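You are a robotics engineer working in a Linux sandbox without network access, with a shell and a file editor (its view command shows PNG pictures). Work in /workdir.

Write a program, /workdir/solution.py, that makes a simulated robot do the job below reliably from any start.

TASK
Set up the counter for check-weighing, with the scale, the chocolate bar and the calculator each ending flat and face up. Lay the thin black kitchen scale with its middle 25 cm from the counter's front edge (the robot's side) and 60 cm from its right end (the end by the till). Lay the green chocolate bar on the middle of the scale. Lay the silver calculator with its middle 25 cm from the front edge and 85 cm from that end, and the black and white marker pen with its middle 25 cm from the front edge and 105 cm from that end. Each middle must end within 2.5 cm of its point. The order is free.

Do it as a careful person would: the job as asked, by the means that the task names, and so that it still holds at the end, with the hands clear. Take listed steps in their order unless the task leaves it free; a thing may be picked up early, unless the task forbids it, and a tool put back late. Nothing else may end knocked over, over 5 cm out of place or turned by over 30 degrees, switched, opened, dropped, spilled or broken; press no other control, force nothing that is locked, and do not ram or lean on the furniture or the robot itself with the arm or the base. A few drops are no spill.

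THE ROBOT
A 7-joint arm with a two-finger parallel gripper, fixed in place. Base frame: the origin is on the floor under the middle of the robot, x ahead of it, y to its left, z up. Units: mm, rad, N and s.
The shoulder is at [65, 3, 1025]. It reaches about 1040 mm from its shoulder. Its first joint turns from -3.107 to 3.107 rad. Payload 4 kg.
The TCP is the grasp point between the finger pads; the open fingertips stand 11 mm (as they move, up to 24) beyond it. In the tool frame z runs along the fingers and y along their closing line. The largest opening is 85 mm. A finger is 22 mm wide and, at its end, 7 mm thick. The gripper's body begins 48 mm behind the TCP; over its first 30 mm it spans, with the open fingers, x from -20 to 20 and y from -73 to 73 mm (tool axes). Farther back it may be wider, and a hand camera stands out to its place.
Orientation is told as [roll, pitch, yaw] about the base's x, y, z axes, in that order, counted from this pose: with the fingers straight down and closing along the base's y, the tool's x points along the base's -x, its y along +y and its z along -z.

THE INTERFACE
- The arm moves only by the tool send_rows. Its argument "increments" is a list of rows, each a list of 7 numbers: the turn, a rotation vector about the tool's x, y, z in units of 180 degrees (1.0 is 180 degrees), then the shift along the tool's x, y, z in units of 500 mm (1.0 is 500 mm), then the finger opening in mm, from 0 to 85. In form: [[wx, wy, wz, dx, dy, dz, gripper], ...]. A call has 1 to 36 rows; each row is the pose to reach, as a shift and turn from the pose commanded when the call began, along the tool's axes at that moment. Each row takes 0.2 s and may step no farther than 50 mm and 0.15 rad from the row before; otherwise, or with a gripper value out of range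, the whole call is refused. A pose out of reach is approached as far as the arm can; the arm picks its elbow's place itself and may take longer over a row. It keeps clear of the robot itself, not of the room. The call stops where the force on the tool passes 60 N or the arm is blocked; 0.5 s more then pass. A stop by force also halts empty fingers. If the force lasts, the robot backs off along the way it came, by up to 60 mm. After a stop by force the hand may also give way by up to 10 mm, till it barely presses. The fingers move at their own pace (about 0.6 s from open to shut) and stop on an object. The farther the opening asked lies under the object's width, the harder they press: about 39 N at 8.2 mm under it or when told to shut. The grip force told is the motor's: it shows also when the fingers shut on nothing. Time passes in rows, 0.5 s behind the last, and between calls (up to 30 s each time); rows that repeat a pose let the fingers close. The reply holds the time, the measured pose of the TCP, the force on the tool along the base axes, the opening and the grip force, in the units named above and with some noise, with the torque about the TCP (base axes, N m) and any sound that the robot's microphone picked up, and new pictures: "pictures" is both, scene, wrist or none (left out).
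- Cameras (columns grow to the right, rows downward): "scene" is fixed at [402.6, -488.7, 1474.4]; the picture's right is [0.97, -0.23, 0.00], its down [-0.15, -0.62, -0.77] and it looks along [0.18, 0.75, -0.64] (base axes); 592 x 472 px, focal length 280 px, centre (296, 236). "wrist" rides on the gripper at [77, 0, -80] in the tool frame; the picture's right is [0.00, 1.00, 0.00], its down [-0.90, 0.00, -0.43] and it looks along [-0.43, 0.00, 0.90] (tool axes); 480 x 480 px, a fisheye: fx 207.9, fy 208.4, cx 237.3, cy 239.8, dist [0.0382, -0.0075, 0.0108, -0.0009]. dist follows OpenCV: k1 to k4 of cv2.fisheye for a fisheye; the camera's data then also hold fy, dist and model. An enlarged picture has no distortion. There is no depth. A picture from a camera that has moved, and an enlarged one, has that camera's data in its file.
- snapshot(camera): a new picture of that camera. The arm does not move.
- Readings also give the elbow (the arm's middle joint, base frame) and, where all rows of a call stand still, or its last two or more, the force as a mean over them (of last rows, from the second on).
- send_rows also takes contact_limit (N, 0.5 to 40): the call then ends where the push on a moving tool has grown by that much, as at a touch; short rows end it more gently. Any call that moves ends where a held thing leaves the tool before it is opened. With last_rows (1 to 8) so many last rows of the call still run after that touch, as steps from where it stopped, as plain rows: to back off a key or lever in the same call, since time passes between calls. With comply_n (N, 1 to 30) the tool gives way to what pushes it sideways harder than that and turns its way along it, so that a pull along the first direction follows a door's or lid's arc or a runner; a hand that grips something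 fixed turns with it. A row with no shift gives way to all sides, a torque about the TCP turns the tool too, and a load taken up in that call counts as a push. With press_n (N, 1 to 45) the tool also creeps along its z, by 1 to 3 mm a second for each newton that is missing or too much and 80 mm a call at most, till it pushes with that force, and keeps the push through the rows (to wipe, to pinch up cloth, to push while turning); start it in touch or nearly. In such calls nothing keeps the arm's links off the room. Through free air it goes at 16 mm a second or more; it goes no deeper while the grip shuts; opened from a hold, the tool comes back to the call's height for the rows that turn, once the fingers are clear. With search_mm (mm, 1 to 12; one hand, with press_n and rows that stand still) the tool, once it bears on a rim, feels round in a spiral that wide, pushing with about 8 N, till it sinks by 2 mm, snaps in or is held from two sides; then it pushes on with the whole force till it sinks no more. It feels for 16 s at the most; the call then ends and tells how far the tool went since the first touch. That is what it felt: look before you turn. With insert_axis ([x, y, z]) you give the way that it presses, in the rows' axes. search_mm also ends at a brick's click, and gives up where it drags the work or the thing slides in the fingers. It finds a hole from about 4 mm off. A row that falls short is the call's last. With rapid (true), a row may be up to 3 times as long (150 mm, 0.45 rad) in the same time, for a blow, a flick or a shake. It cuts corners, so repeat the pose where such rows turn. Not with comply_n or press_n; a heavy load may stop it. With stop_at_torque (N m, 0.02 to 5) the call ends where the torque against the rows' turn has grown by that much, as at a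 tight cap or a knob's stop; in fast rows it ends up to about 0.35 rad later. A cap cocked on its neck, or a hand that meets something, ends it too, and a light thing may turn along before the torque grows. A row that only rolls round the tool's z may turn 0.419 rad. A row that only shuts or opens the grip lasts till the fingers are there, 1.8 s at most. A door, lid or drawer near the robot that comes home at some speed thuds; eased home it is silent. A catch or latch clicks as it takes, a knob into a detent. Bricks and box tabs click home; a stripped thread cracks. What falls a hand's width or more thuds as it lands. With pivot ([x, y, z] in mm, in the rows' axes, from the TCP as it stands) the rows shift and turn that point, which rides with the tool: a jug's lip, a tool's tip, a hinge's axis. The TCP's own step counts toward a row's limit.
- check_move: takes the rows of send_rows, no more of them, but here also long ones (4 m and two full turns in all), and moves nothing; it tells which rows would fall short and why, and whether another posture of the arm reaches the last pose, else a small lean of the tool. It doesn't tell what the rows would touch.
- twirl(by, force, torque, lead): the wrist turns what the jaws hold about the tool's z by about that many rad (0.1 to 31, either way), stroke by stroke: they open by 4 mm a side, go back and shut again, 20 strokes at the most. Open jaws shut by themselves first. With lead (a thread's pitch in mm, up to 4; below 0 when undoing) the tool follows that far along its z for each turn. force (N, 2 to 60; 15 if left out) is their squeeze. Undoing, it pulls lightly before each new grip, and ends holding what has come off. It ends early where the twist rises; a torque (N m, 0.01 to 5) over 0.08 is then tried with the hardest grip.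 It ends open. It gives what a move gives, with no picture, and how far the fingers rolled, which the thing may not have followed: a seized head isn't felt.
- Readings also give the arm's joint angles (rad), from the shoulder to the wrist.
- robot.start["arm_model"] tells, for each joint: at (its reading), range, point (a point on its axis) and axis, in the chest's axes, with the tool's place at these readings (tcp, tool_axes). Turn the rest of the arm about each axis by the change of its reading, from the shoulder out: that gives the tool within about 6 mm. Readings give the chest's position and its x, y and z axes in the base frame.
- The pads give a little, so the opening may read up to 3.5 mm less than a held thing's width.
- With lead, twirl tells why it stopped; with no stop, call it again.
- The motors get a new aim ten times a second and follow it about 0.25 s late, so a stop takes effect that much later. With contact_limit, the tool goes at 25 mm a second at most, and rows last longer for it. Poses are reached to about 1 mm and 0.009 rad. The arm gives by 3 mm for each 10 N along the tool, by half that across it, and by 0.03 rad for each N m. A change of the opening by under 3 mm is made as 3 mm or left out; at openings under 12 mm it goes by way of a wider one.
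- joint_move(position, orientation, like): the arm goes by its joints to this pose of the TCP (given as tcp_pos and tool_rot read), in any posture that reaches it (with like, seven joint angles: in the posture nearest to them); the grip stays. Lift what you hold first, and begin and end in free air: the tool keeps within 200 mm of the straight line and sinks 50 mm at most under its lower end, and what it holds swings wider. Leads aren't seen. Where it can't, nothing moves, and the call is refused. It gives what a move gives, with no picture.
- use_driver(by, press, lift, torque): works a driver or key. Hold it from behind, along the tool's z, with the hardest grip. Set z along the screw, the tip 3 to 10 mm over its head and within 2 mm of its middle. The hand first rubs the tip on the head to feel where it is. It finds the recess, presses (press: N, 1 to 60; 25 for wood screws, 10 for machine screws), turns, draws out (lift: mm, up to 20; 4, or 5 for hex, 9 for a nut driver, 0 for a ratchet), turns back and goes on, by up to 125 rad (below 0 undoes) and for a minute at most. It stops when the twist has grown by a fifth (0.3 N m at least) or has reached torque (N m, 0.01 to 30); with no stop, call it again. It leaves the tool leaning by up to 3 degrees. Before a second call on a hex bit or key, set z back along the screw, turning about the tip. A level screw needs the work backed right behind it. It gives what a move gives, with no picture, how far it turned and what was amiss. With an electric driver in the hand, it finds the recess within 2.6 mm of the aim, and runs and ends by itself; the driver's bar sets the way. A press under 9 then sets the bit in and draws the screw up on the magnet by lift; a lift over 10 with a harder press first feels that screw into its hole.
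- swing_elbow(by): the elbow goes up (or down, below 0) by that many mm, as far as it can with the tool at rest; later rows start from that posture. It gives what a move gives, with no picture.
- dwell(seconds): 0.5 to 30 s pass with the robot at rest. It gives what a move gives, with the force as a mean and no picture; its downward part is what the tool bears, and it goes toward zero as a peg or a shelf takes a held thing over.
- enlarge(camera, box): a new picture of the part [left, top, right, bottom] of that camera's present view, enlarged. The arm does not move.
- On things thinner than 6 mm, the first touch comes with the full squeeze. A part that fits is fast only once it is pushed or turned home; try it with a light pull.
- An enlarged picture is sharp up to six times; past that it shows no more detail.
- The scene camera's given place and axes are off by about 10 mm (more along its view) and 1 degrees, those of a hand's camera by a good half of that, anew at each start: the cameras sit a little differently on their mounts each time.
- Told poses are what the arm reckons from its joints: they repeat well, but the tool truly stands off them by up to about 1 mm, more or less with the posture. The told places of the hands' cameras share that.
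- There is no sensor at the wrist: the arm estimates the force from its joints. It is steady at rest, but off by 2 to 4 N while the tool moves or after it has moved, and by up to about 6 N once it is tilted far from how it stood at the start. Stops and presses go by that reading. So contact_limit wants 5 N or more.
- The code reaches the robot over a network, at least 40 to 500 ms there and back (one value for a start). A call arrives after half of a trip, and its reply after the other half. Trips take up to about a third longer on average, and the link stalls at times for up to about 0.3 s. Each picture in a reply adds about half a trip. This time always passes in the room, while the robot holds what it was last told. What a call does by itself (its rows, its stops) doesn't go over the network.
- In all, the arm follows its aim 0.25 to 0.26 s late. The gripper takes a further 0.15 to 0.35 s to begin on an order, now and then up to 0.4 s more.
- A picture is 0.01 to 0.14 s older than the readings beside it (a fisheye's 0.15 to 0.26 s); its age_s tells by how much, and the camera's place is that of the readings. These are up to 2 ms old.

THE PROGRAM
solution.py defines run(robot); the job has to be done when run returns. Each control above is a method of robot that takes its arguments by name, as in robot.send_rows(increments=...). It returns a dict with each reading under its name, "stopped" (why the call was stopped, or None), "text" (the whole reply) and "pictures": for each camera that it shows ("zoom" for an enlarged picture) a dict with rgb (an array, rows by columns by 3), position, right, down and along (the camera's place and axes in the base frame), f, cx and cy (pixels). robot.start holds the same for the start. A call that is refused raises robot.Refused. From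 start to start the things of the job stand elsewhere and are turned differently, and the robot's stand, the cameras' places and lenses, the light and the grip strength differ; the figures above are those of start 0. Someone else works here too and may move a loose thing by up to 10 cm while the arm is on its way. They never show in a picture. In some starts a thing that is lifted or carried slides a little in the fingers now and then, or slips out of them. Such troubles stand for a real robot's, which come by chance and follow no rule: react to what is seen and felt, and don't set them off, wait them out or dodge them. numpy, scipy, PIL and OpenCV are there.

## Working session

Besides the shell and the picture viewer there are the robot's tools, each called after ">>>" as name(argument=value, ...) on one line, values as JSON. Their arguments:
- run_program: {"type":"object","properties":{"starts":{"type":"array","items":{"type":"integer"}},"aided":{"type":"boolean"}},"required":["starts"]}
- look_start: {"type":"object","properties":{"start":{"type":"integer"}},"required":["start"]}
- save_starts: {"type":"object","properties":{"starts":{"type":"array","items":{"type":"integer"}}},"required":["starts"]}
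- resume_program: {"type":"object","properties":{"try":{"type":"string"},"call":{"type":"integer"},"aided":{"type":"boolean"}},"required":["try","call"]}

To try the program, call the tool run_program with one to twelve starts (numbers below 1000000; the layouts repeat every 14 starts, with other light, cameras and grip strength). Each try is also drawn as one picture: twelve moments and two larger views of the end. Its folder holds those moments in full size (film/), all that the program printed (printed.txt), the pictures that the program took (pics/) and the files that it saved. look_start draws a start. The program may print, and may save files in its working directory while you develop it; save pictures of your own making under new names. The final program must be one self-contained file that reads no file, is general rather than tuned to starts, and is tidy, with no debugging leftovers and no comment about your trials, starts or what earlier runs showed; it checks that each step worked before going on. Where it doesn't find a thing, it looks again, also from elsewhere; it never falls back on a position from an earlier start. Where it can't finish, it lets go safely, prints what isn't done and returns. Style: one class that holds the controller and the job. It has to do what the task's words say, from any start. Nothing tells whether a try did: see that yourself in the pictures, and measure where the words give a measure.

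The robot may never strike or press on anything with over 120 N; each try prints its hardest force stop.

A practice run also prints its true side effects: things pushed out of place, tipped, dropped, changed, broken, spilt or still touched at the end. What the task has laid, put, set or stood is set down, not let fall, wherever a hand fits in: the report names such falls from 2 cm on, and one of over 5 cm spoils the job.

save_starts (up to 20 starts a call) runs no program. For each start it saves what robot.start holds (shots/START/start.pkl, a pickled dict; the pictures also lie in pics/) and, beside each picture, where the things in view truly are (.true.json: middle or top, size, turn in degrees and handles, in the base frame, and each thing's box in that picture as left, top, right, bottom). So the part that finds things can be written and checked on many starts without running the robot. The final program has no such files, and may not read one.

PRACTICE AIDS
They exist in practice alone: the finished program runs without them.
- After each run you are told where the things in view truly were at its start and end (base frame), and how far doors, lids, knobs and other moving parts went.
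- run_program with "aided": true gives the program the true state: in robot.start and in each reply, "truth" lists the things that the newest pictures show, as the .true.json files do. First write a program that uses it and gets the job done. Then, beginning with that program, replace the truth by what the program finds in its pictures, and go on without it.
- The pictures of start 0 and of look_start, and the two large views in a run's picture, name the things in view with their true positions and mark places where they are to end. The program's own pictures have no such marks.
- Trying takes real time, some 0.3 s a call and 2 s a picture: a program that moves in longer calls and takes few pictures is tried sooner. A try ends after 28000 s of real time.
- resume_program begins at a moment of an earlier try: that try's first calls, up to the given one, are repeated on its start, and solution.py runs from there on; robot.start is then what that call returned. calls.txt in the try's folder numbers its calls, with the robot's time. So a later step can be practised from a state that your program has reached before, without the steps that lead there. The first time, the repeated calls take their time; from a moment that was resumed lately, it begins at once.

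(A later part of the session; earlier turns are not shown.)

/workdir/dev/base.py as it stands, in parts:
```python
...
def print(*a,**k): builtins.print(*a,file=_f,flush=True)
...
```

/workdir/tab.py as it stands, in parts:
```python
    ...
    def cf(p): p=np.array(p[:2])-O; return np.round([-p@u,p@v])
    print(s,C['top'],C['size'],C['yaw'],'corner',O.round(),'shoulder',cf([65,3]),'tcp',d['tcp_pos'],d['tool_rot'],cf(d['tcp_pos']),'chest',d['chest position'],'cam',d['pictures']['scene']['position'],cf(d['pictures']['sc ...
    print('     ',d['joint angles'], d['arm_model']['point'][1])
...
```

```bash
cd /workdir; cut -c1-120 runs/009_start8/dbg.txt | tail -4; grep -h -c refused runs/009*/dbg.txt | tr '\n' ' '; echo; grep -h skip runs/009*/dbg.txt | sort | uniq -c; grep -h '^survey\|^cal\|^look\|^hover' runs/009*/dbg.txt | grep -v None | head; for s in 0 1 7; do echo $s; grep -h '^survey\|^cal\|^hover' runs/009_start$s/dbg.txt | cut -c1-110 | head -6; done
cat > dev/data.py <<'E'
import pickle,glob,numpy as np
def logs(pat=('runs/009_*','runs/007_start16','runs/007_start17','runs/007_start20')):
    out={}
    for p in pat:
        for d in sorted(glob.glob(p)):
            out[int(d.split('start')[1])]=pickle.load(open(d+'/log.pkl','rb'))
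    return dict(sorted(out.items()))
E
python3 - <<'E'
import sys; sys.path.insert(0,'dev')
from data import *
import cv2
L=logs()
for tag,fn in (('survey1','a'),('look kitchen scale','b')):
    ims=[]
    for s,l in L.items():
        im=[x[1]['pictures']['wrist']['rgb'] for x in l if x[0]==tag][0].copy()
        im=cv2.resize(im,(360,360),interpolation=cv2.INTER_AREA); cv2.putText(im,str(s),(3,20),0,0.7,(255,255,0),2); ims.append(im)
    ims.append(ims[0]*0)
    cv2.imwrite(f'pics/{fn}.png',np.vstack([np.hstack(ims[i:i+5]) for i in (0,5,10)])[...,::-1])
E
```

```text
look kitchen scale 4.4 [-1.2  1.  -0.6] [0.962, 0.511, 0.398, 1.26, -0.274, 0.963, 0.188] 1391.4 None
hover kitchen scale 2.1 [ 0.8 -2.6  0.9] [0.813, 1.019, 0.34, 0.611, -0.398, 0.955, 0.199] 1243.9 None
look chocolate bar 6.9 [-2.4  1.1  1. ] [0.241, 0.49, 0.623, 1.339, -0.407, 0.965, 0.284] 1394.0 None
hover chocolate bar 2.9 [ 0.1 -1.2  0.6] [0.073, 1.014, 0.73, 0.538, -0.531, 1.571, -0.499] 1244.2 None
0 0 0 0 0 0 0 0 0 0 0 
0
survey1 0.8 [ 0.5 -0.4  0.2] [0.908, 0.005, 0.206, 1.471, -0.014, 1.264, 0.014] 1446.0 None
survey2 2.7 [-0.1  0.5  0.9] [0.342, 0.421, 0.553, 0.976, -0.286, 1.403, 0.168] 1407.1 None
survey0 4.7 [-0.1  1.2 -2.7] [1.333, 0.286, -0.15, 1.148, 0.065, 1.307, -0.044] 1428.9 None
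cal0 4.1 [ 0.6 -0.3  0.2] [1.318, 0.459, 0.319, 1.306, 0.157, 1.384, -1.548] 1401.1 None
cal1 3.6 [-0.5  1.1  0.6] [1.485, -0.127, 0.511, 2.199, 0.286, 0.368, -0.283] 1443.1 None
cal2 6.3 [ 0.2 -0.4 -0.6] [0.372, 0.513, -0.524, 1.281, -0.054, 1.381, 1.485] 1392.9 None
1
survey1 0.8 [ 0.5  0.6 -0.9] [0.492, 0.019, -0.23, 1.463, 0.012, 1.26, -0.007] 1446.0 None
survey2 3.0 [ 1.2 -0.1  0.3] [0.122, 0.405, 0.148, 0.963, -0.079, 1.381, 0.052] 1411.0 None
survey0 4.7 [-0.1  1.3 -0.1] [1.077, 0.333, -0.559, 1.121, 0.237, 1.339, -0.155] 1423.8 None
cal0 4.2 [ 0.7  0.3 -0.2] [1.086, 0.457, -0.059, 1.295, 0.323, 1.415, -1.693] 1401.9 None
cal1 3.6 [-0.1 -0.2  0.9] [1.105, -0.106, 0.185, 2.196, 0.07, 0.349, -0.056] 1442.8 None
cal2 3.8 [0.6 0.6 0. ] [1.023, 0.487, 0.572, 1.309, -0.548, 1.504, 1.873] 1394.9 None
7
survey1 0.7 [ 0.4 -0.3 -0.1] [0.716, 0.134, -0.005, 1.33, -0.002, 1.281, -0.002] 1441.8 None
survey2 2.7 [0.4 1.1 0.5] [0.185, 0.517, 0.201, 0.784, -0.127, 1.45, 0.059] 1389.9 None
survey0 4.6 [-1.3  0.2 -0.9] [1.175, 0.417, -0.382, 0.979, 0.202, 1.375, -0.115] 1411.1 None
cal0 3.8 [ 0.9  0.2 -0.1] [1.176, 0.576, 0.157, 1.098, 0.216, 1.464, -1.574] 1377.0 None
cal1 3.7 [ 0.1 -0.7  0.7] [0.855, 0.024, -0.033, 2.07, -0.019, 0.353, 0.024] 1444.9 None
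cal2 3.5 [-0.7  0.2 -0.4] [0.531, 0.6, -0.316, 1.087, -0.122, 1.456, 1.515] 1373.0 None
```

View /workdir/pics/a.png

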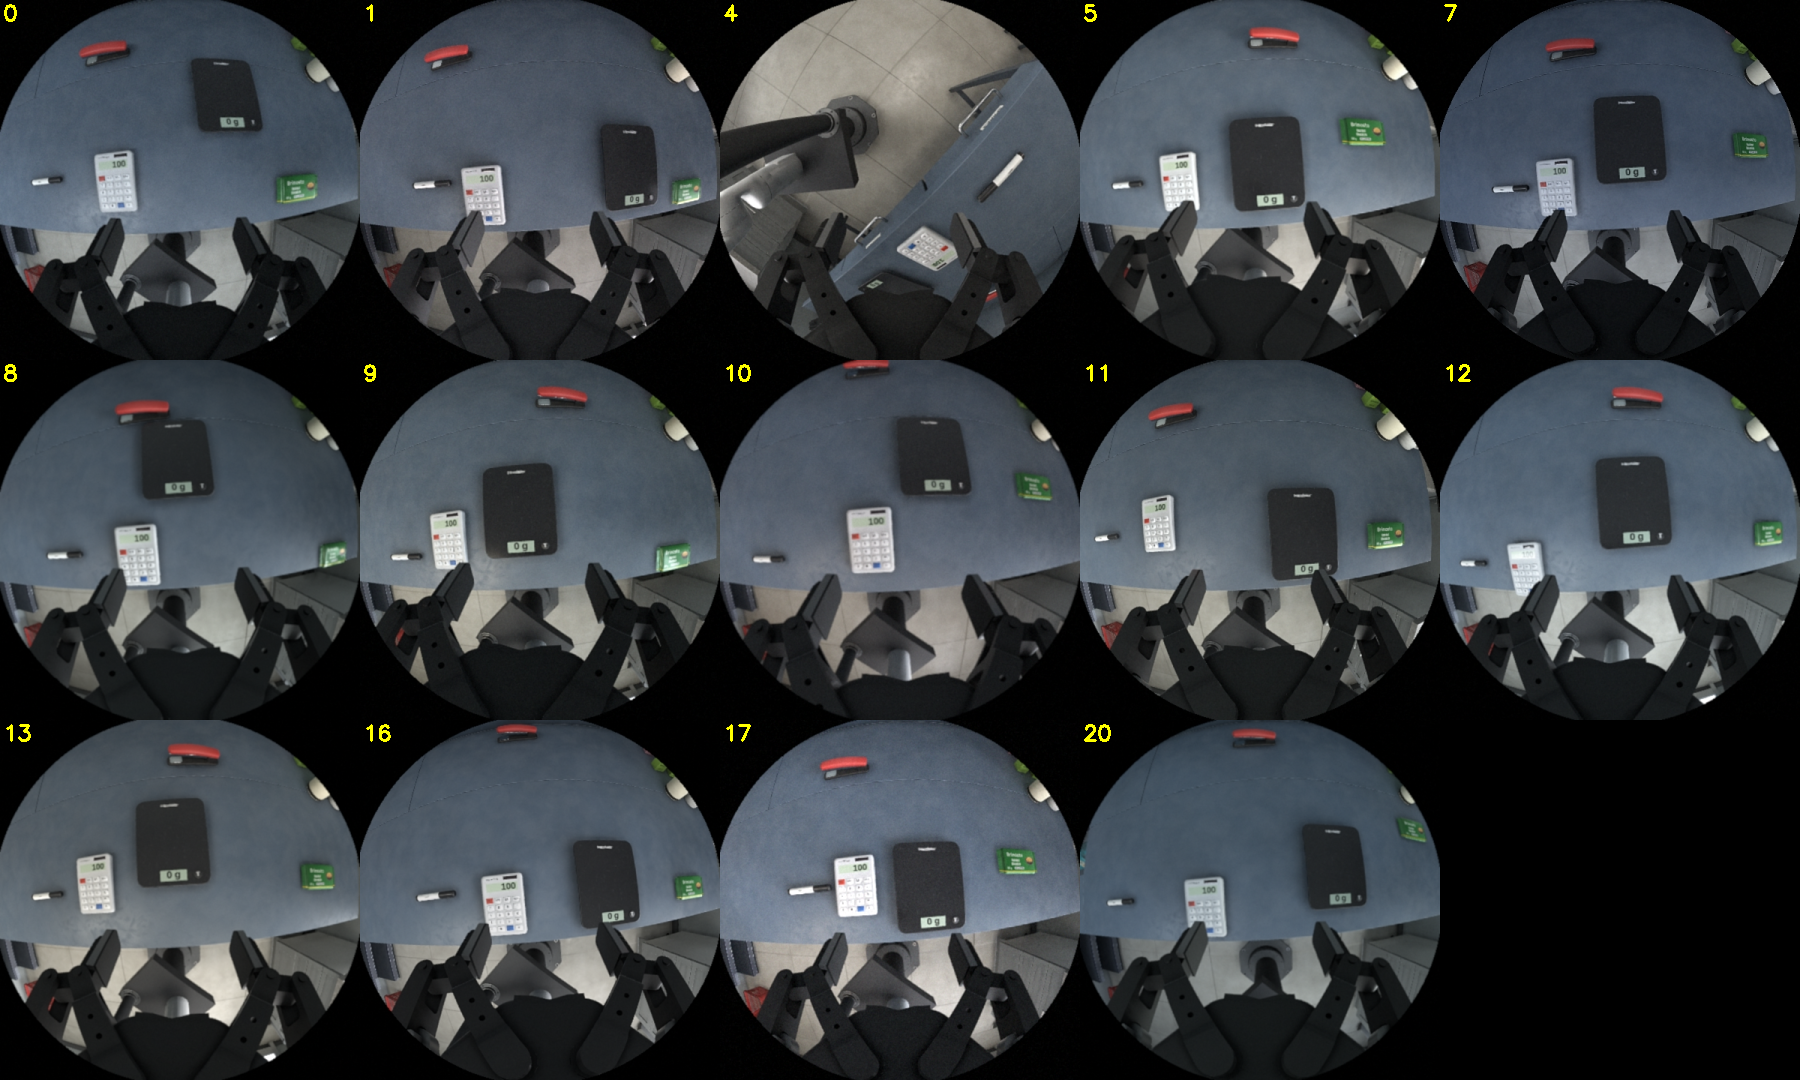

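```bash
cd /workdir; cut -c1-220 runs/009_start4/dbg.txt | head -5; head -5 runs/009_start4/calls.txt; python3 - <<'E'
import sys; sys.path.insert(0,'dev')
from data import *
L=logs()
print(L[4][1][2]['text'])
for s,l in L.items():
    p=l[0][1]['pictures']['wrist']; r=l[0][1]
    from scipy.spatial.transform import Rotation as Rot
    R=Rot.from_euler('xyz',r['tool_rot']).as_matrix()@np.diag([-1.,1,-1])
    print(s,(R.T@(p['position']-r['tcp_pos'])).round(0),(R.T@p['along']).round(2),(R.T@p['right']).round(2),p['f'],p['cx'],p['cy'],p['dist'],p['age_s'],r['joint angles'][:3])
E
```

```text
start t 0.0 [8.4, 376.1, 1095.5] [1039.8 -118. ] [-0.002, 0.0, 0.002] F [0.0, 0.0, 0.0] w 85.2 0.0 q [1.703, 0.161, 0.0, 1.522, 0.0, 1.461, 1.44] el [55.9, 67.9, 1440.3] None
survey1 1.1 [-363.6   83.7  -89.6] [1.66, 0.141, 0.028, 1.531, -0.028, 1.466, 1.396] 1441.0 None
survey2 7.1 [-0.1  0.1  2.5] [0.607, 0.539, 1.19, 0.993, -0.679, 1.511, 0.377] 1383.1 None
survey0 6.8 [ 0.8  0.6 -0.9] [1.482, 0.281, 0.082, 1.145, -0.033, 1.319, 0.021] 1429.0 None
cal0 5.4 [0.  1.7 0.9] [1.452, 0.482, 0.534, 1.309, 0.066, 1.375, -1.477] 1396.2 None
1 1.1 s send_rows
2 1.4 s snapshot
3 8.2 s send_rows
4 8.5 s snapshot
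5 15.0 s send_rows
t: 1.1
tcp_pos: [26.9, 371.8, 1100.4]
tool_rot: [0.0, 0.025, -0.115]
ft_force: [-1.3, 2.6, 1.6]
torque: [-0.46, -0.13, 0.15]
grip_width: 85.2
gripper_force: 0.0
joint angles: [1.66, 0.141, 0.028, 1.531, -0.028, 1.466, 1.396]
elbow: [59.9, 58.9, 1441.0]
out of reach, approached as far as the arm can: row 2 (row 2: the arm would meet the robot's body; short by 19.0 mm and 0.122 rad)
joints allow a turn about the tool's z of: [4.538, 0.0]
chest position: [-0.0, -0.0, 1024.8]
chest axes: [[1.0, 0.0, 0.0], [0.0, 1.0, 0.0], [0.0, 0.0, 1.0]]
0 [ 78.  -1. -81.] [-0.43 -0.    0.9 ] [0. 1. 0.] 207.9 237.3 239.8 [ 0.0382 -0.0075  0.0108 -0.0009] 0.177 [2.131, -0.332, 1.349]
1 [ 77.  -1. -81.] [-0.43  0.    0.9 ] [ 0.  1. -0.] 207.9 237.3 239.8 [ 0.0382 -0.0075  0.0108 -0.0009] 0.217 [-2.115, -0.496, -1.22]
4 [ 77.   1. -81.] [-0.43  0.    0.9 ] [ 0.  1. -0.] 207.9 237.3 239.8 [ 0.0382 -0.0075  0.0108 -0.0009] 0.191 [1.703, 0.161, 0.0]
5 [ 78.   1. -81.] [-0.43  0.    0.9 ] [ 0.  1. -0.] 207.9 237.3 239.8 [ 0.0382 -0.0075  0.0108 -0.0009] 0.24 [0.908, 0.058, 0.03]
7 [ 77.   1. -81.] [-0.43 -0.    0.9 ] [-0.  1.  0.] 207.9 237.3 239.8 [ 0.0382 -0.0075  0.0108 -0.0009] 0.201 [1.925, -0.438, 1.243]
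8 [ 76.  -0. -81.] [-0.43  0.    0.9 ] [ 0.  1. -0.] 207.9 237.3 239.8 [ 0.0382 -0.0075  0.0108 -0.0009] 0.255 [0.808, 0.044, -0.003]
9 [ 76.   1. -81.] [-0.43  0.    0.9 ] [ 0.  1. -0.] 207.9 237.3 239.8 [ 0.0382 -0.0075  0.0108 -0.0009] 0.242 [1.033, 0.264, 0.08]
10 [ 76.   1. -81.] [-0.43  0.    0.9 ] [ 0.  1. -0.] 207.9 237.3 239.8 [ 0.0382 -0.0075  0.0108 -0.0009] 0.22 [1.292, 0.234, -0.002]
11 [ 76.   0. -80.] [-0.43  0.    0.9 ] [-0.  1. -0.] 207.9 237.3 239.8 [ 0.0382 -0.0075  0.0108 -0.0009] 0.216 [1.95, -0.398, 1.292]
12 [ 78.   0. -80.] [-0.43  0.    0.9 ] [-0.  1. -0.] 207.9 237.3 239.8 [ 0.0382 -0.0075  0.0108 -0.0009] 0.159 [0.541, 0.194, -0.103]
13 [ 76.  -1. -81.] [-0.43 -0.    0.9 ] [-0.  1.  0.] 207.9 237.3 239.8 [ 0.0382 -0.0075  0.0108 -0.0009] 0.222 [1.405, 0.119, 0.035]
16 [ 77.  -1. -81.] [-0.43 -0.    0.9 ] [0. 1. 0.] 207.9 237.3 239.8 [ 0.0382 -0.0075  0.0108 -0.0009] 0.217 [1.478, 0.126, -0.005]
17 [ 76.  -1. -80.] [-0.43  0.    0.9 ] [-0.  1. -0.] 207.9 237.3 239.8 [ 0.0382 -0.0075  0.0108 -0.0009] 0.18 [1.635, 0.145, 0.007]
20 [ 78.   0. -80.] [-0.43 -0.    0.9 ] [0. 1. 0.] 207.9 237.3 239.8 [ 0.0382 -0.0075  0.0108 -0.0009] 0.182 [-1.3, 0.143, 0.344]
```

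```bash
cd /workdir; python3 - <<'E'
import sys; sys.path.insert(0,'dev')
from data import *
import cv2
L=logs()
rows=[]
for s,tag in ((9,'survey2'),(12,'look calculator'),(10,'hover kitchen scale'),(5,'cal2'),(7,'look chocolate bar'),(8,'look kitchen scale')):
    im=[x[1]['pictures']['wrist']['rgb'] for x in L[s] if x[0]==tag][0]
    f=cv2.GaussianBlur(im.astype(np.float32),(0,0),0.8)+4; lg=np.log(f)
    a=lg[...,2]-lg[...,0]; b=lg[...,1]-(lg[...,0]+lg[...,2])/2
    g=lambda x,lo,hi: np.repeat(np.clip((x-lo)/(hi-lo)*255,0,255).astype(np.uint8)[...,None],3,2)
    rows.append(cv2.resize(np.vstack([im,g(a,-0.1,0.6),g(b,-0.1,0.4)]),None,fx=2/3,fy=2/3,interpolation=cv2.INTER_AREA))
cv2.imwrite('pics/a.png',np.hstack(rows)[...,::-1])
for s,l in L.items():
    im=[x[1]['pictures']['wrist']['rgb'] for x in l if x[0]=='look kitchen scale'][0].astype(float)
    c=np.median(im[100:130,60:100].reshape(-1,3),0); k=np.median(im[200:230,220:260].reshape(-1,3),0); h=np.median(im[430:450,220:260].reshape(-1,3),0)
    print(s,c,np.log(c[2]/c[0]).round(2),k,np.log(k[2]/k[0]).round(2),h,im[100:130,60:100,1].std().round(1))
E
```

```text
0 [ 71.  84. 100.] 0.34 [34. 36. 39.] 0.14 [18. 20. 21.] 3.1
1 [ 84.  94. 109.] 0.26 [47. 47. 50.] 0.06 [27. 28. 30.] 3.1
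4 [77. 86. 94.] 0.2 [36. 36. 37.] 0.03 [19. 20. 20.] 2.3
5 [ 98. 112. 125.] 0.24 [50. 51. 52.] 0.04 [26. 28. 28.] 2.1
7 [ 76.  91. 112.] 0.39 [37. 40. 45.] 0.2 [16. 19. 21.] 3.8
8 [ 79.  94. 106.] 0.29 [39. 41. 43.] 0.1 [26. 29. 30.] 3.2
9 [101.  115.  126.5] 0.23 [44. 46. 47.] 0.07 [22. 24. 25.] 2.2
10 [ 80.  90. 103.] 0.25 [40. 41. 43.] 0.07 [26. 27. 29.] 1.9
11 [ 88. 101. 112.] 0.24 [46. 48. 49.] 0.06 [27. 29. 30.] 2.1
12 [ 95. 113. 132.] 0.33 [49. 52. 55.] 0.12 [26. 30. 32.] 2.2
13 [ 91. 102. 111.] 0.2 [48. 49. 49.] 0.02 [25. 27. 27.] 2.3
16 [74. 85. 97.] 0.27 [42. 43. 46.] 0.09 [17. 19. 20.] 2.6
17 [ 95. 107. 124.] 0.27 [46. 46. 50.] 0.08 [20. 22. 23.] 2.9
20 [68. 83. 96.] 0.34 [37. 40. 43.] 0.15 [18. 21. 22.] 2.0
```

View /workdir/pics/a.png

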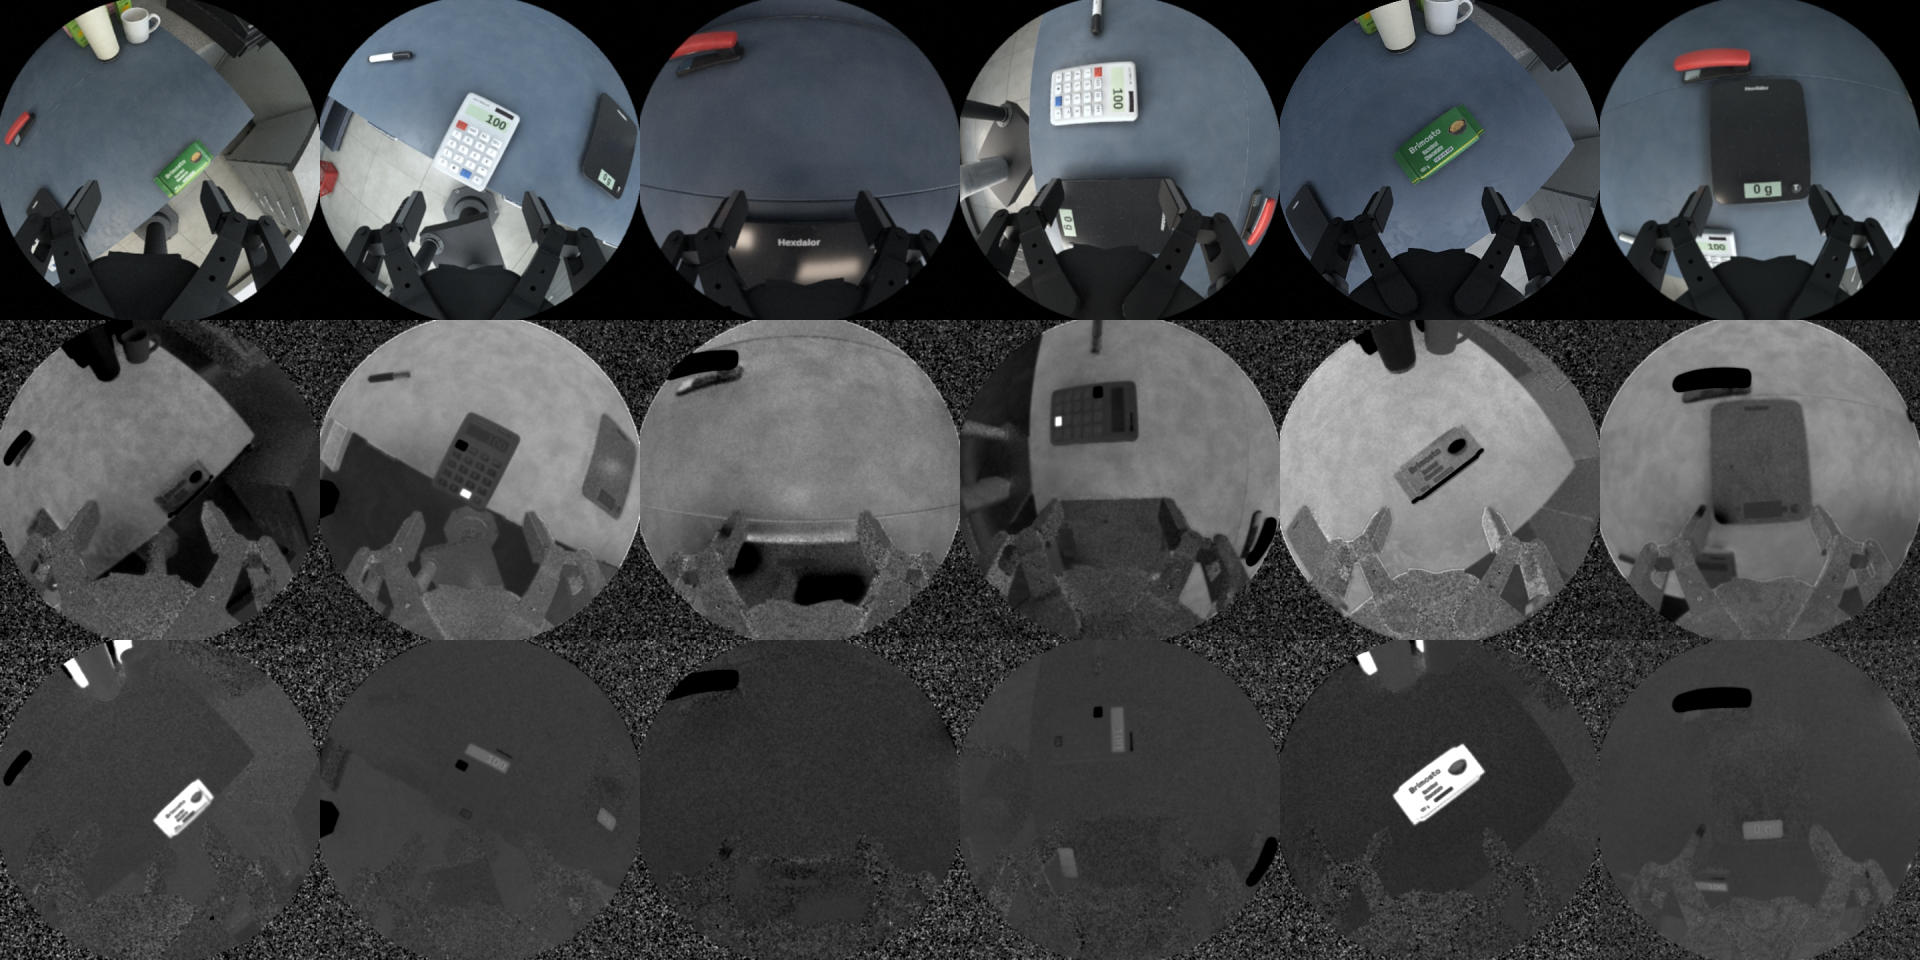

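```bash
cd /workdir; python3 - <<'E'
import sys; sys.path.insert(0,'dev')
from data import *
L=logs(); L[100]=pickle.load(open('runs/004_start0/log.pkl','rb'))
N=('kitchen scale','calculator','chocolate bar','marker pen')
for s,l in L.items():
    last={}
    for tag,r,rd in l:
        for t in r.get('truth',[]):
            if t['name'] in N:
                c=np.array(t['centre']); 
                if t['name'] in last and np.linalg.norm(c-last[t['name']][0])>5 and (s<100 or t['name']=='marker pen'):
                    o=last[t['name']]; print(s,t['name'],'moved',(c-o[0]).round(),t['yaw']-o[3],'between',o[1],round(o[2]),'and',tag,round(np.linalg.norm(o[0]-rd['tcp_pos'])),'t',rd['t'])
                last[t['name']]=(c,tag,np.linalg.norm(c-rd['tcp_pos']),t['yaw'])
E
grep -h '^survey\|^cal\|^look\|^hover' runs/009*/dbg.txt | python3 -c "
import sys,re
for l in sys.stdin:
    e=[float(x) for x in re.search(r'\[(.*?)\]',l).group(1).split()]
    if max(map(abs,e))>4: print(l[:130])"
```

```text
1 marker pen moved [59. 69.  0.] 9.0 between look marker pen 148 and hover marker pen 46 t 36.0
4 kitchen scale moved [-23.  70.   0.] -1.0 between look kitchen scale 148 and hover kitchen scale 115 t 59.5
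11 calculator moved [ 40. -74.   0.] -5.0 between hover calculator 104 and look kitchen scale 402 t 56.4
12 marker pen moved [ 8. 97.  1.] 16.0 between look marker pen 149 and hover marker pen 47 t 38.9
20 marker pen moved [ 17. -52.  -1.] 1.0 between look marker pen 148 and hover marker pen 47 t 28.9
100 marker pen moved [  0. -56.  -1.] -11.0 between marker pen 133 and hover 57 t 82.5
100 marker pen moved [7. 6. 2.] 0.0 between hover 81 and held 63 t 86.9
survey1 1.1 [-363.6   83.7  -89.6] [1.66, 0.141, 0.028, 1.531, -0.028, 1.466, 1.396] 1441.0 None

look marker pen 1.8 [109.1 -58.3  -2.6] [3.067, -0.421, 1.655, 1.78, 0.278, 0.984, 0.407] 1412.0 None

hover marker pen 0.8 [ 103.6 -128.2   82.3] [3.065, -0.422, 1.653, 1.78, 0.278, 0.984, 0.41] 1411.1 None
```

```bash
cd /workdir; ls; ls runs dev; cat dev/base.py; cat dev/data.py
```

```text
dev
pics
runs
shots
solution.py
start0
tab.py
dev:
base.py
data.py
mont.py
p1.py
p2.py
p3.py
p4.py
p5.py
p6.py

runs:
002_start0
003_start0
004_start0
005_start10
006_start10
007_start14
007_start15
007_start16
007_start17
007_start18
007_start19
007_start20
008_start14
008_start18
009_start0
009_start1
009_start10
009_start11
009_start12
009_start13
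009_start4
009_start5
009_start7
009_start8
009_start9
import numpy as np, pickle, time, builtins
_f=open('dbg.txt','w')
def print(*a,**k): builtins.print(*a,file=_f,flush=True)
from scipy.spatial.transform import Rotation as Rot
R0=np.diag([-1.,1,-1])
def wrap(a): return (a+np.pi)%(2*np.pi)-np.pi
def axes(h,l): return Rot.from_euler('ZY',[h,-l]).as_matrix()@np.diag([1.,-1,-1])
class B:
    def __init__(s,robot):
        s.r=robot; s.last=robot.start; s.grip=85.; s.log=[]
        T={t['name']:t for t in robot.start['truth']}; s.T=T
        C=T['packing counter']; a=np.radians(C['yaw']); s.a=a
        s.u=-np.array([np.cos(a),np.sin(a)]); s.v=np.array([-np.sin(a),np.cos(a)])
        s.O=np.array(C['top'][:2])-s.u*755-s.v*400; s.hv=a+np.pi/2
        s.sh=np.array([60.,0,1025])
    def P(s,u,v,z): return np.r_[s.O+s.u*u+s.v*v,920+z]
    def uv(s,p): p=np.array(p[:2])-s.O; return np.array([p@s.u,p@s.v])
    def R(s): return Rot.from_euler('xyz',s.last['tool_rot']).as_matrix()@R0
    def p(s): return np.array(s.last['tcp_pos'])
    def az(s,p): return np.arctan2(p[1]-s.sh[1],p[0]-s.sh[0])
    def show(s,tag):
        l=s.last; print(tag,'t',l['t'],l['tcp_pos'],s.uv(l['tcp_pos']).round(1),l['tool_rot'],'F',l['ft_force'],'w',l['grip_width'],l['gripper_force'],'q',l['joint angles'],'el',l['elbow'],l['stopped'])
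    def jm(s,p,h,l):
        az=s.az(p)
        s.last=s.r.joint_move(position=list(p),orientation=list(Rot.from_matrix(axes(h,l)@R0).as_euler('xyz')),like=[az,0.3,0,1.3,0,1.2,wrap(h-az)])
    def move(s,p,h,l,step=40,**kw):
        R=s.R(); p0=s.p(); h0=np.arctan2(R[0,1],-R[1,1]); l0=np.arctan2(R[2,0],-R[2,2])
        q7=s.last['joint angles'][6]; h0=s.az(p0)+q7+wrap(h0-s.az(p0)-q7); h=s.az(p)+wrap(h-s.az(p))
        n=int(max(1,np.ceil(max(np.linalg.norm(p-p0)/step,np.hypot(h-h0,l-l0)/0.12))))
        ts=list(np.arange(1,n+1)/n)
        while ts:
            R=s.R(); q=s.p(); rows=[]
            for t in ts[:36]:
                rows.append([*(Rot.from_matrix(R.T@axes(h0+t*(h-h0),l0+t*(l-l0))).as_rotvec()/np.pi),*(R.T@(p0+t*(p-p0)-q)/500),s.grip])
            ts=ts[36:]
            s.last=s.r.send_rows(increments=[[float(x) for x in r] for r in rows],**kw)
            if s.last['stopped']: break
        return s.last
    def fingers(s,w):
        s.grip=w; s.last=s.r.send_rows(increments=[[0,0,0,0,0,0,w]])
    def snap(s,tag,cam='wrist'):
        r=s.r.snapshot(camera=cam); s.log.append((tag,r,s.last)); return r
    def save(s,name='log.pkl'): pickle.dump(s.log,open(name,'wb'))
import pickle,glob,numpy as np
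def logs(pat=('runs/009_*','runs/007_start16','runs/007_start17','runs/007_start20')):
    out={}
    for p in pat:
        for d in sorted(glob.glob(p)):
            out[int(d.split('start')[1])]=pickle.load(open(d+'/log.pkl','rb'))
    return dict(sorted(out.items()))
```

```bash
cd /workdir; cat dev/p4.py; echo ------; cat dev/p5.py; echo -----; cat dev/p2.py; cat tab.py; nproc; free -g
```

```text
def ext(w): return 24.5-13.2*((w-12)/73)**2
def run(robot):
    s=B(robot)
    def hl():
        R=s.R(); return np.arctan2(R[0,1],-R[1,1]),np.arctan2(R[2,0],-R[2,2])
    def upd():
        r=s.r.snapshot(camera='scene')
        for t in r['truth']: s.T[t['name']]=t
    def st(n):
        upd(); t=s.T[n]; print('   ',n,s.uv(t['centre']).round(1),t['yaw']-np.degrees(s.a),t['tilt'],t['foot_top_z']); return s.uv(t['centre'])
    def pose(c,d,w,h,hh,c0,lmin=0):
        for l in np.arange(lmin,1.2,0.01):
            A=axes(h,l)
            pts=np.array([[x,0,ext(w)-z] for x in np.linspace(-11,11,12) for z in np.linspace(0,38,77)])@A.T
            z=c0-pts[:,2].min(); low=pts[pts[:,2]+z<hh]; off=(low[:,:2]@d).max()
            p=np.r_[c-d*off,920+z]
            if np.linalg.norm(p-309.5*A[:,2]-s.sh)<724: return p,l
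    def push(n,d,dist,half,w,h,hh,c0=4,side=0):
        d=d[0]*s.u+d[1]*s.v; c=s.T[n]['centre'][:2]-d*half+side*s.u
        path=[pose(c+d*t,d,w,h,hh,c0) for t in np.linspace(-10,dist,min(36,int(dist/4)+3))]
        p0,l=path[0]
        ph,lh=pose(c-d*10,d,w,h,hh+35,c0+35)
        s.move(np.r_[ph[:2],ph[2]+20],h,lh+.05); s.fingers(w); s.move(ph,h,lh)
        s.move(p0,h,l,step=5,contact_limit=8); s.show(f'down lean {l:.2f}..{path[-1][1]:.2f}')
        R=s.R(); q=s.p()
        rows=[[*(Rot.from_matrix(R.T@axes(h,l)).as_rotvec()/np.pi),*(R.T@(p-q)/500),w] for p,l in path]
        r=s.last=s.r.send_rows(increments=[[float(x) for x in r] for r in rows],contact_limit=30); F=np.array(r['ft_force'])
        print('  ',s.uv(r['tcp_pos']).round(1),(s.p()-path[-1][0]).round(1),np.round(hl()[1],3),'F',(-F[:2]@d).round(1),F[2],r['stopped'])
        s.move(np.r_[s.p()[:2]-d*5,s.p()[2]+3],h,hl()[1],step=10)
        s.move(np.r_[s.p()[:2],990],h,hl()[1]+.1)
    s.jm(s.P(700,50,280),s.hv,0.45)
    n='kitchen scale'; u,v=st(n)
    push(n,(0,-1),v-250,110,85,s.hv,18); u,v=st(n)
    push(n,(0,1),345-v,110,85,s.hv,18); u,v=st(n)
    push(n,(0,-1),v-250,110,85,s.hv,18,2.5); u,v=st(n)
    push(n,(0,1),415-v,110,85,s.hv,18); u,v=st(n)
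    for k in range(5):
        if v<260: break
        push(n,(0,-1),min(v-250,50),110,85,s.hv,18,3); u,v=st(n)
    n='chocolate bar'; u,v=st(n)
    push(n,(0,-1),100,38,85,s.hv,12,3); u,v=st(n)
------
def run(robot):
    s=B(robot); s.log.append(('start',robot.start,robot.start))
    foot=s.uv(s.sh)[0]
    def upd(r):
        for t in r['truth']: s.T[t['name']]=t
    def view(tag,p,h,l):
        t0=s.last['t']
        while np.linalg.norm(p-309.5*axes(h,l)[:,2]-s.sh)>715 and l<1.1: l+=0.05
        if np.linalg.norm(p-309.5*axes(h,l)[:,2]-s.sh)>715: print('skip',tag); return
        s.move(np.r_[s.p()[:2],max(s.p()[2],p[2],1010)],*hl()) if s.p()[2]<1005 else None
        s.move(p,h,l); upd(s.snap(tag)); l=s.last
        print(tag,round(l['t']-t0,1),(s.p()-p).round(1),l['joint angles'],l['elbow'][2],l['stopped'])
    def hl():
        R=s.R(); return np.arctan2(R[0,1],-R[1,1]),np.arctan2(R[2,0],-R[2,2])
    s.show('start')
    if abs(s.last['joint angles'][2])>0.8:
        p=s.P(foot-30,90,270)
        try: s.jm(p,s.az(p),0.4); s.show('jm')
        except robot.Refused: print('refused')
    for k,du in ((1,-30),(2,-400),(0,330)):
        p=s.P(foot+du,90,270); view(f'survey{k}',p,s.az(p),0.4)
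    c=s.P(foot+60,150,130)
    for k,(dh,l) in enumerate(((-1.4,0.3),(0,0.7),(1.4,0.3))):
        h=s.az(c)+dh; e=np.array([np.cos(h),np.sin(h),0])
        view(f'cal{k}',c-e*(20 if l<0.5 else 70),h,l)
    for n in ('marker pen','calculator','kitchen scale','chocolate bar'):
        c=s.P(*s.uv(s.T[n]['centre']),140); h=s.az(c); e=np.array([np.cos(h),np.sin(h),0])
        view('look '+n,c-e*70,h,0.45)
        c=s.P(*s.uv(s.T[n]['centre']),55)
        if n=='marker pen': s.fingers(50); view('hover '+n,c,s.hv+np.pi/2,0); s.fingers(85)
        if n=='chocolate bar': view('hover '+n,c,s.hv-np.pi/2,0)
        if n=='calculator': s.fingers(60); view('hover '+n,c-np.r_[s.v,0]*94,s.hv,0); s.fingers(85)
        if n=='kitchen scale':
            if s.uv(c)[1]>250: view('hover '+n,c+np.r_[s.v,0]*130,s.hv,0.3)
            else: view('hover '+n,c+np.r_[s.u,0]*106,s.hv+np.pi/2*(1 if foot>750 else -1),0)
    s.save()
-----
def ext(w): return 24.5-13.2*((w-12)/73)**2
def run(robot):
    s=B(robot)
    def look(u,v,tag,z=130):
        s.move(np.r_[s.p()[:2],max(s.p()[2],1010)],*hl()); 
        if s.grip!=85: s.fingers(85)
        s.move(s.P(u,v-50,z),s.hv,0.45); r=s.snap(tag)
        for t in r['truth']: s.T[t['name']]=t
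        s.show('look '+tag)
    def hl():
        R=s.R(); return np.arctan2(R[0,1],-R[1,1]),np.arctan2(R[2,0],-R[2,2])
    def st(n):
        t=s.T[n]; print('   ',n,s.uv(t['centre']).round(1),t['yaw']-np.degrees(s.a),t['tilt'],t['foot_top_z']); return s.uv(t['centre'])
    def push(n,d,dist,half,w,h,l,hh):
        c=s.T[n]['centre'][:2]; d=d[0]*s.u+d[1]*s.v; A=axes(h,l)
        pts=np.array([[x,0,ext(w)-z] for x in np.linspace(-11,11,12) for z in np.linspace(0,38,39)])@A.T
        z=4-pts[:,2].min(); low=pts[pts[:,2]+z<hh]; off=(low[:,:2]@d).max()
        p0=c-d*(half+off+10); p1=c-d*(half+off-dist)
        s.move(np.r_[p0,920+z+40],h,l); s.fingers(w); s.snap('hover')
        s.move(np.r_[p0,920+z],h,l,step=5,contact_limit=8); s.show('down')
        s.move(np.r_[p1,920+z],h,l,step=5,contact_limit=20); s.show('pushed'); s.snap('pushed')
        s.move(np.r_[p1-d*8,920+z+3],h,l,step=10)
    def carry(n,w,wc,h,l,to,dz):
        c=np.array(s.T[n]['centre'][:2]); A=axes(h,l)
        z=2.5-(A@[-11,0,ext(wc)])[2]; o=(A@[0,0,ext(wc)-6])[:2]
        s.move(np.r_[c-o,920+z+40],h,l); s.fingers(w); s.snap('hover')
        s.move(np.r_[c-o,920+z],h,l,step=5,contact_limit=8); s.show('down')
        s.fingers(wc-4); s.show('shut')
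        s.move(np.r_[c-o,920+z+dz+10],h,l,step=8); s.show('up'); s.snap('held')
        s.move(np.r_[to[:2]-o,920+z+dz+10],h,l,step=25); s.show('over')
        s.move(np.r_[to[:2]-o,920+z+dz-3],h,l,step=2,contact_limit=7); s.show('set')
        s.fingers(w); s.show('open')
    s.jm(s.P(700,50,280),s.hv,0.45)
    n='kitchen scale'; u,v=st(n); look(u,v,n); u,v=st(n)
    push(n,(0,-1),v-250,110,85,s.hv,0.6,18); look(u,250,n); u,v=st(n)
    push(n,(1,0),600-u,85,85,s.hv-np.pi/2,0.0,18); look(600,250,n); u,v=st(n)
    n='calculator'; u,v=st(n); look(u,v,n); u,v=st(n)
    push(n,(0,1),250-v,72.5,60,s.hv,0.0,12); look(u,250,n); u,v=st(n)
    push(n,(-1,0),u-850+20,50,85,s.hv-np.pi/2,0.0,12); look(u,250,n); u,v=st(n)
    n='marker pen'; u,v=st(n); look(u,v,n); u,v=st(n)
    carry(n,50,18,s.hv+np.pi/2,0.0,s.P(1050,250,0),0); look(1050,250,n); st(n)
    n='chocolate bar'; u,v=st(n); look(u,v,n); u,v=st(n)
    carry(n,85,76,s.hv-np.pi/2,0.0,np.array(s.T['kitchen scale']['centre']),18); look(600,250,n); st(n); st('kitchen scale')
    r=robot.enlarge(camera='wrist',box=[130,130,350,350])
    s.move(s.P(700,0,40),s.hv,0.9); s.snap('side'); r=robot.enlarge(camera='wrist',box=[230,60,430,260]);r=robot.enlarge(camera='wrist',box=[30,60,230,260])
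    s.save()
import json,pickle,numpy as np,sys,glob
for s in sorted(int(x.split('/')[1]) for x in glob.glob('shots/*')):
    T={}
    for c in('scene','wrist'):
        for t in json.load(open(f'shots/{s}/pics/000_{c}.true.json'))['things']: T[t['name']]=t
    d=pickle.load(open(f'shots/{s}/start.pkl','rb'))
    C=T['packing counter']; a=np.radians(C['yaw']); u=np.array([np.cos(a),np.sin(a)]); v=np.array([-np.sin(a),np.cos(a)])
    O=np.array(C['top'][:2])+u*C['size'][0]/2-v*C['size'][1]/2
    def cf(p): p=np.array(p[:2])-O; return np.round([-p@u,p@v])
    print(s,C['top'],C['size'],C['yaw'],'corner',O.round(),'shoulder',cf([65,3]),'tcp',d['tcp_pos'],d['tool_rot'],cf(d['tcp_pos']),'chest',d['chest position'],'cam',d['pictures']['scene']['position'],cf(d['pictures']['scene']['position']),d['pictures']['scene']['f'])
    print('     ',d['joint angles'], d['arm_model']['point'][1])
    for n,t in T.items():
        if 'size' not in t: print('     ',t)
        elif n!='packing counter': print('     ',n,cf(t['centre']),t['size'],round(t['yaw']-C['yaw'],1),t['foot_top_z'])
2
               total        used        free      shared  buff/cache   available
Mem:               3           0           3           0           0           3
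Swap:              0           0           0
```

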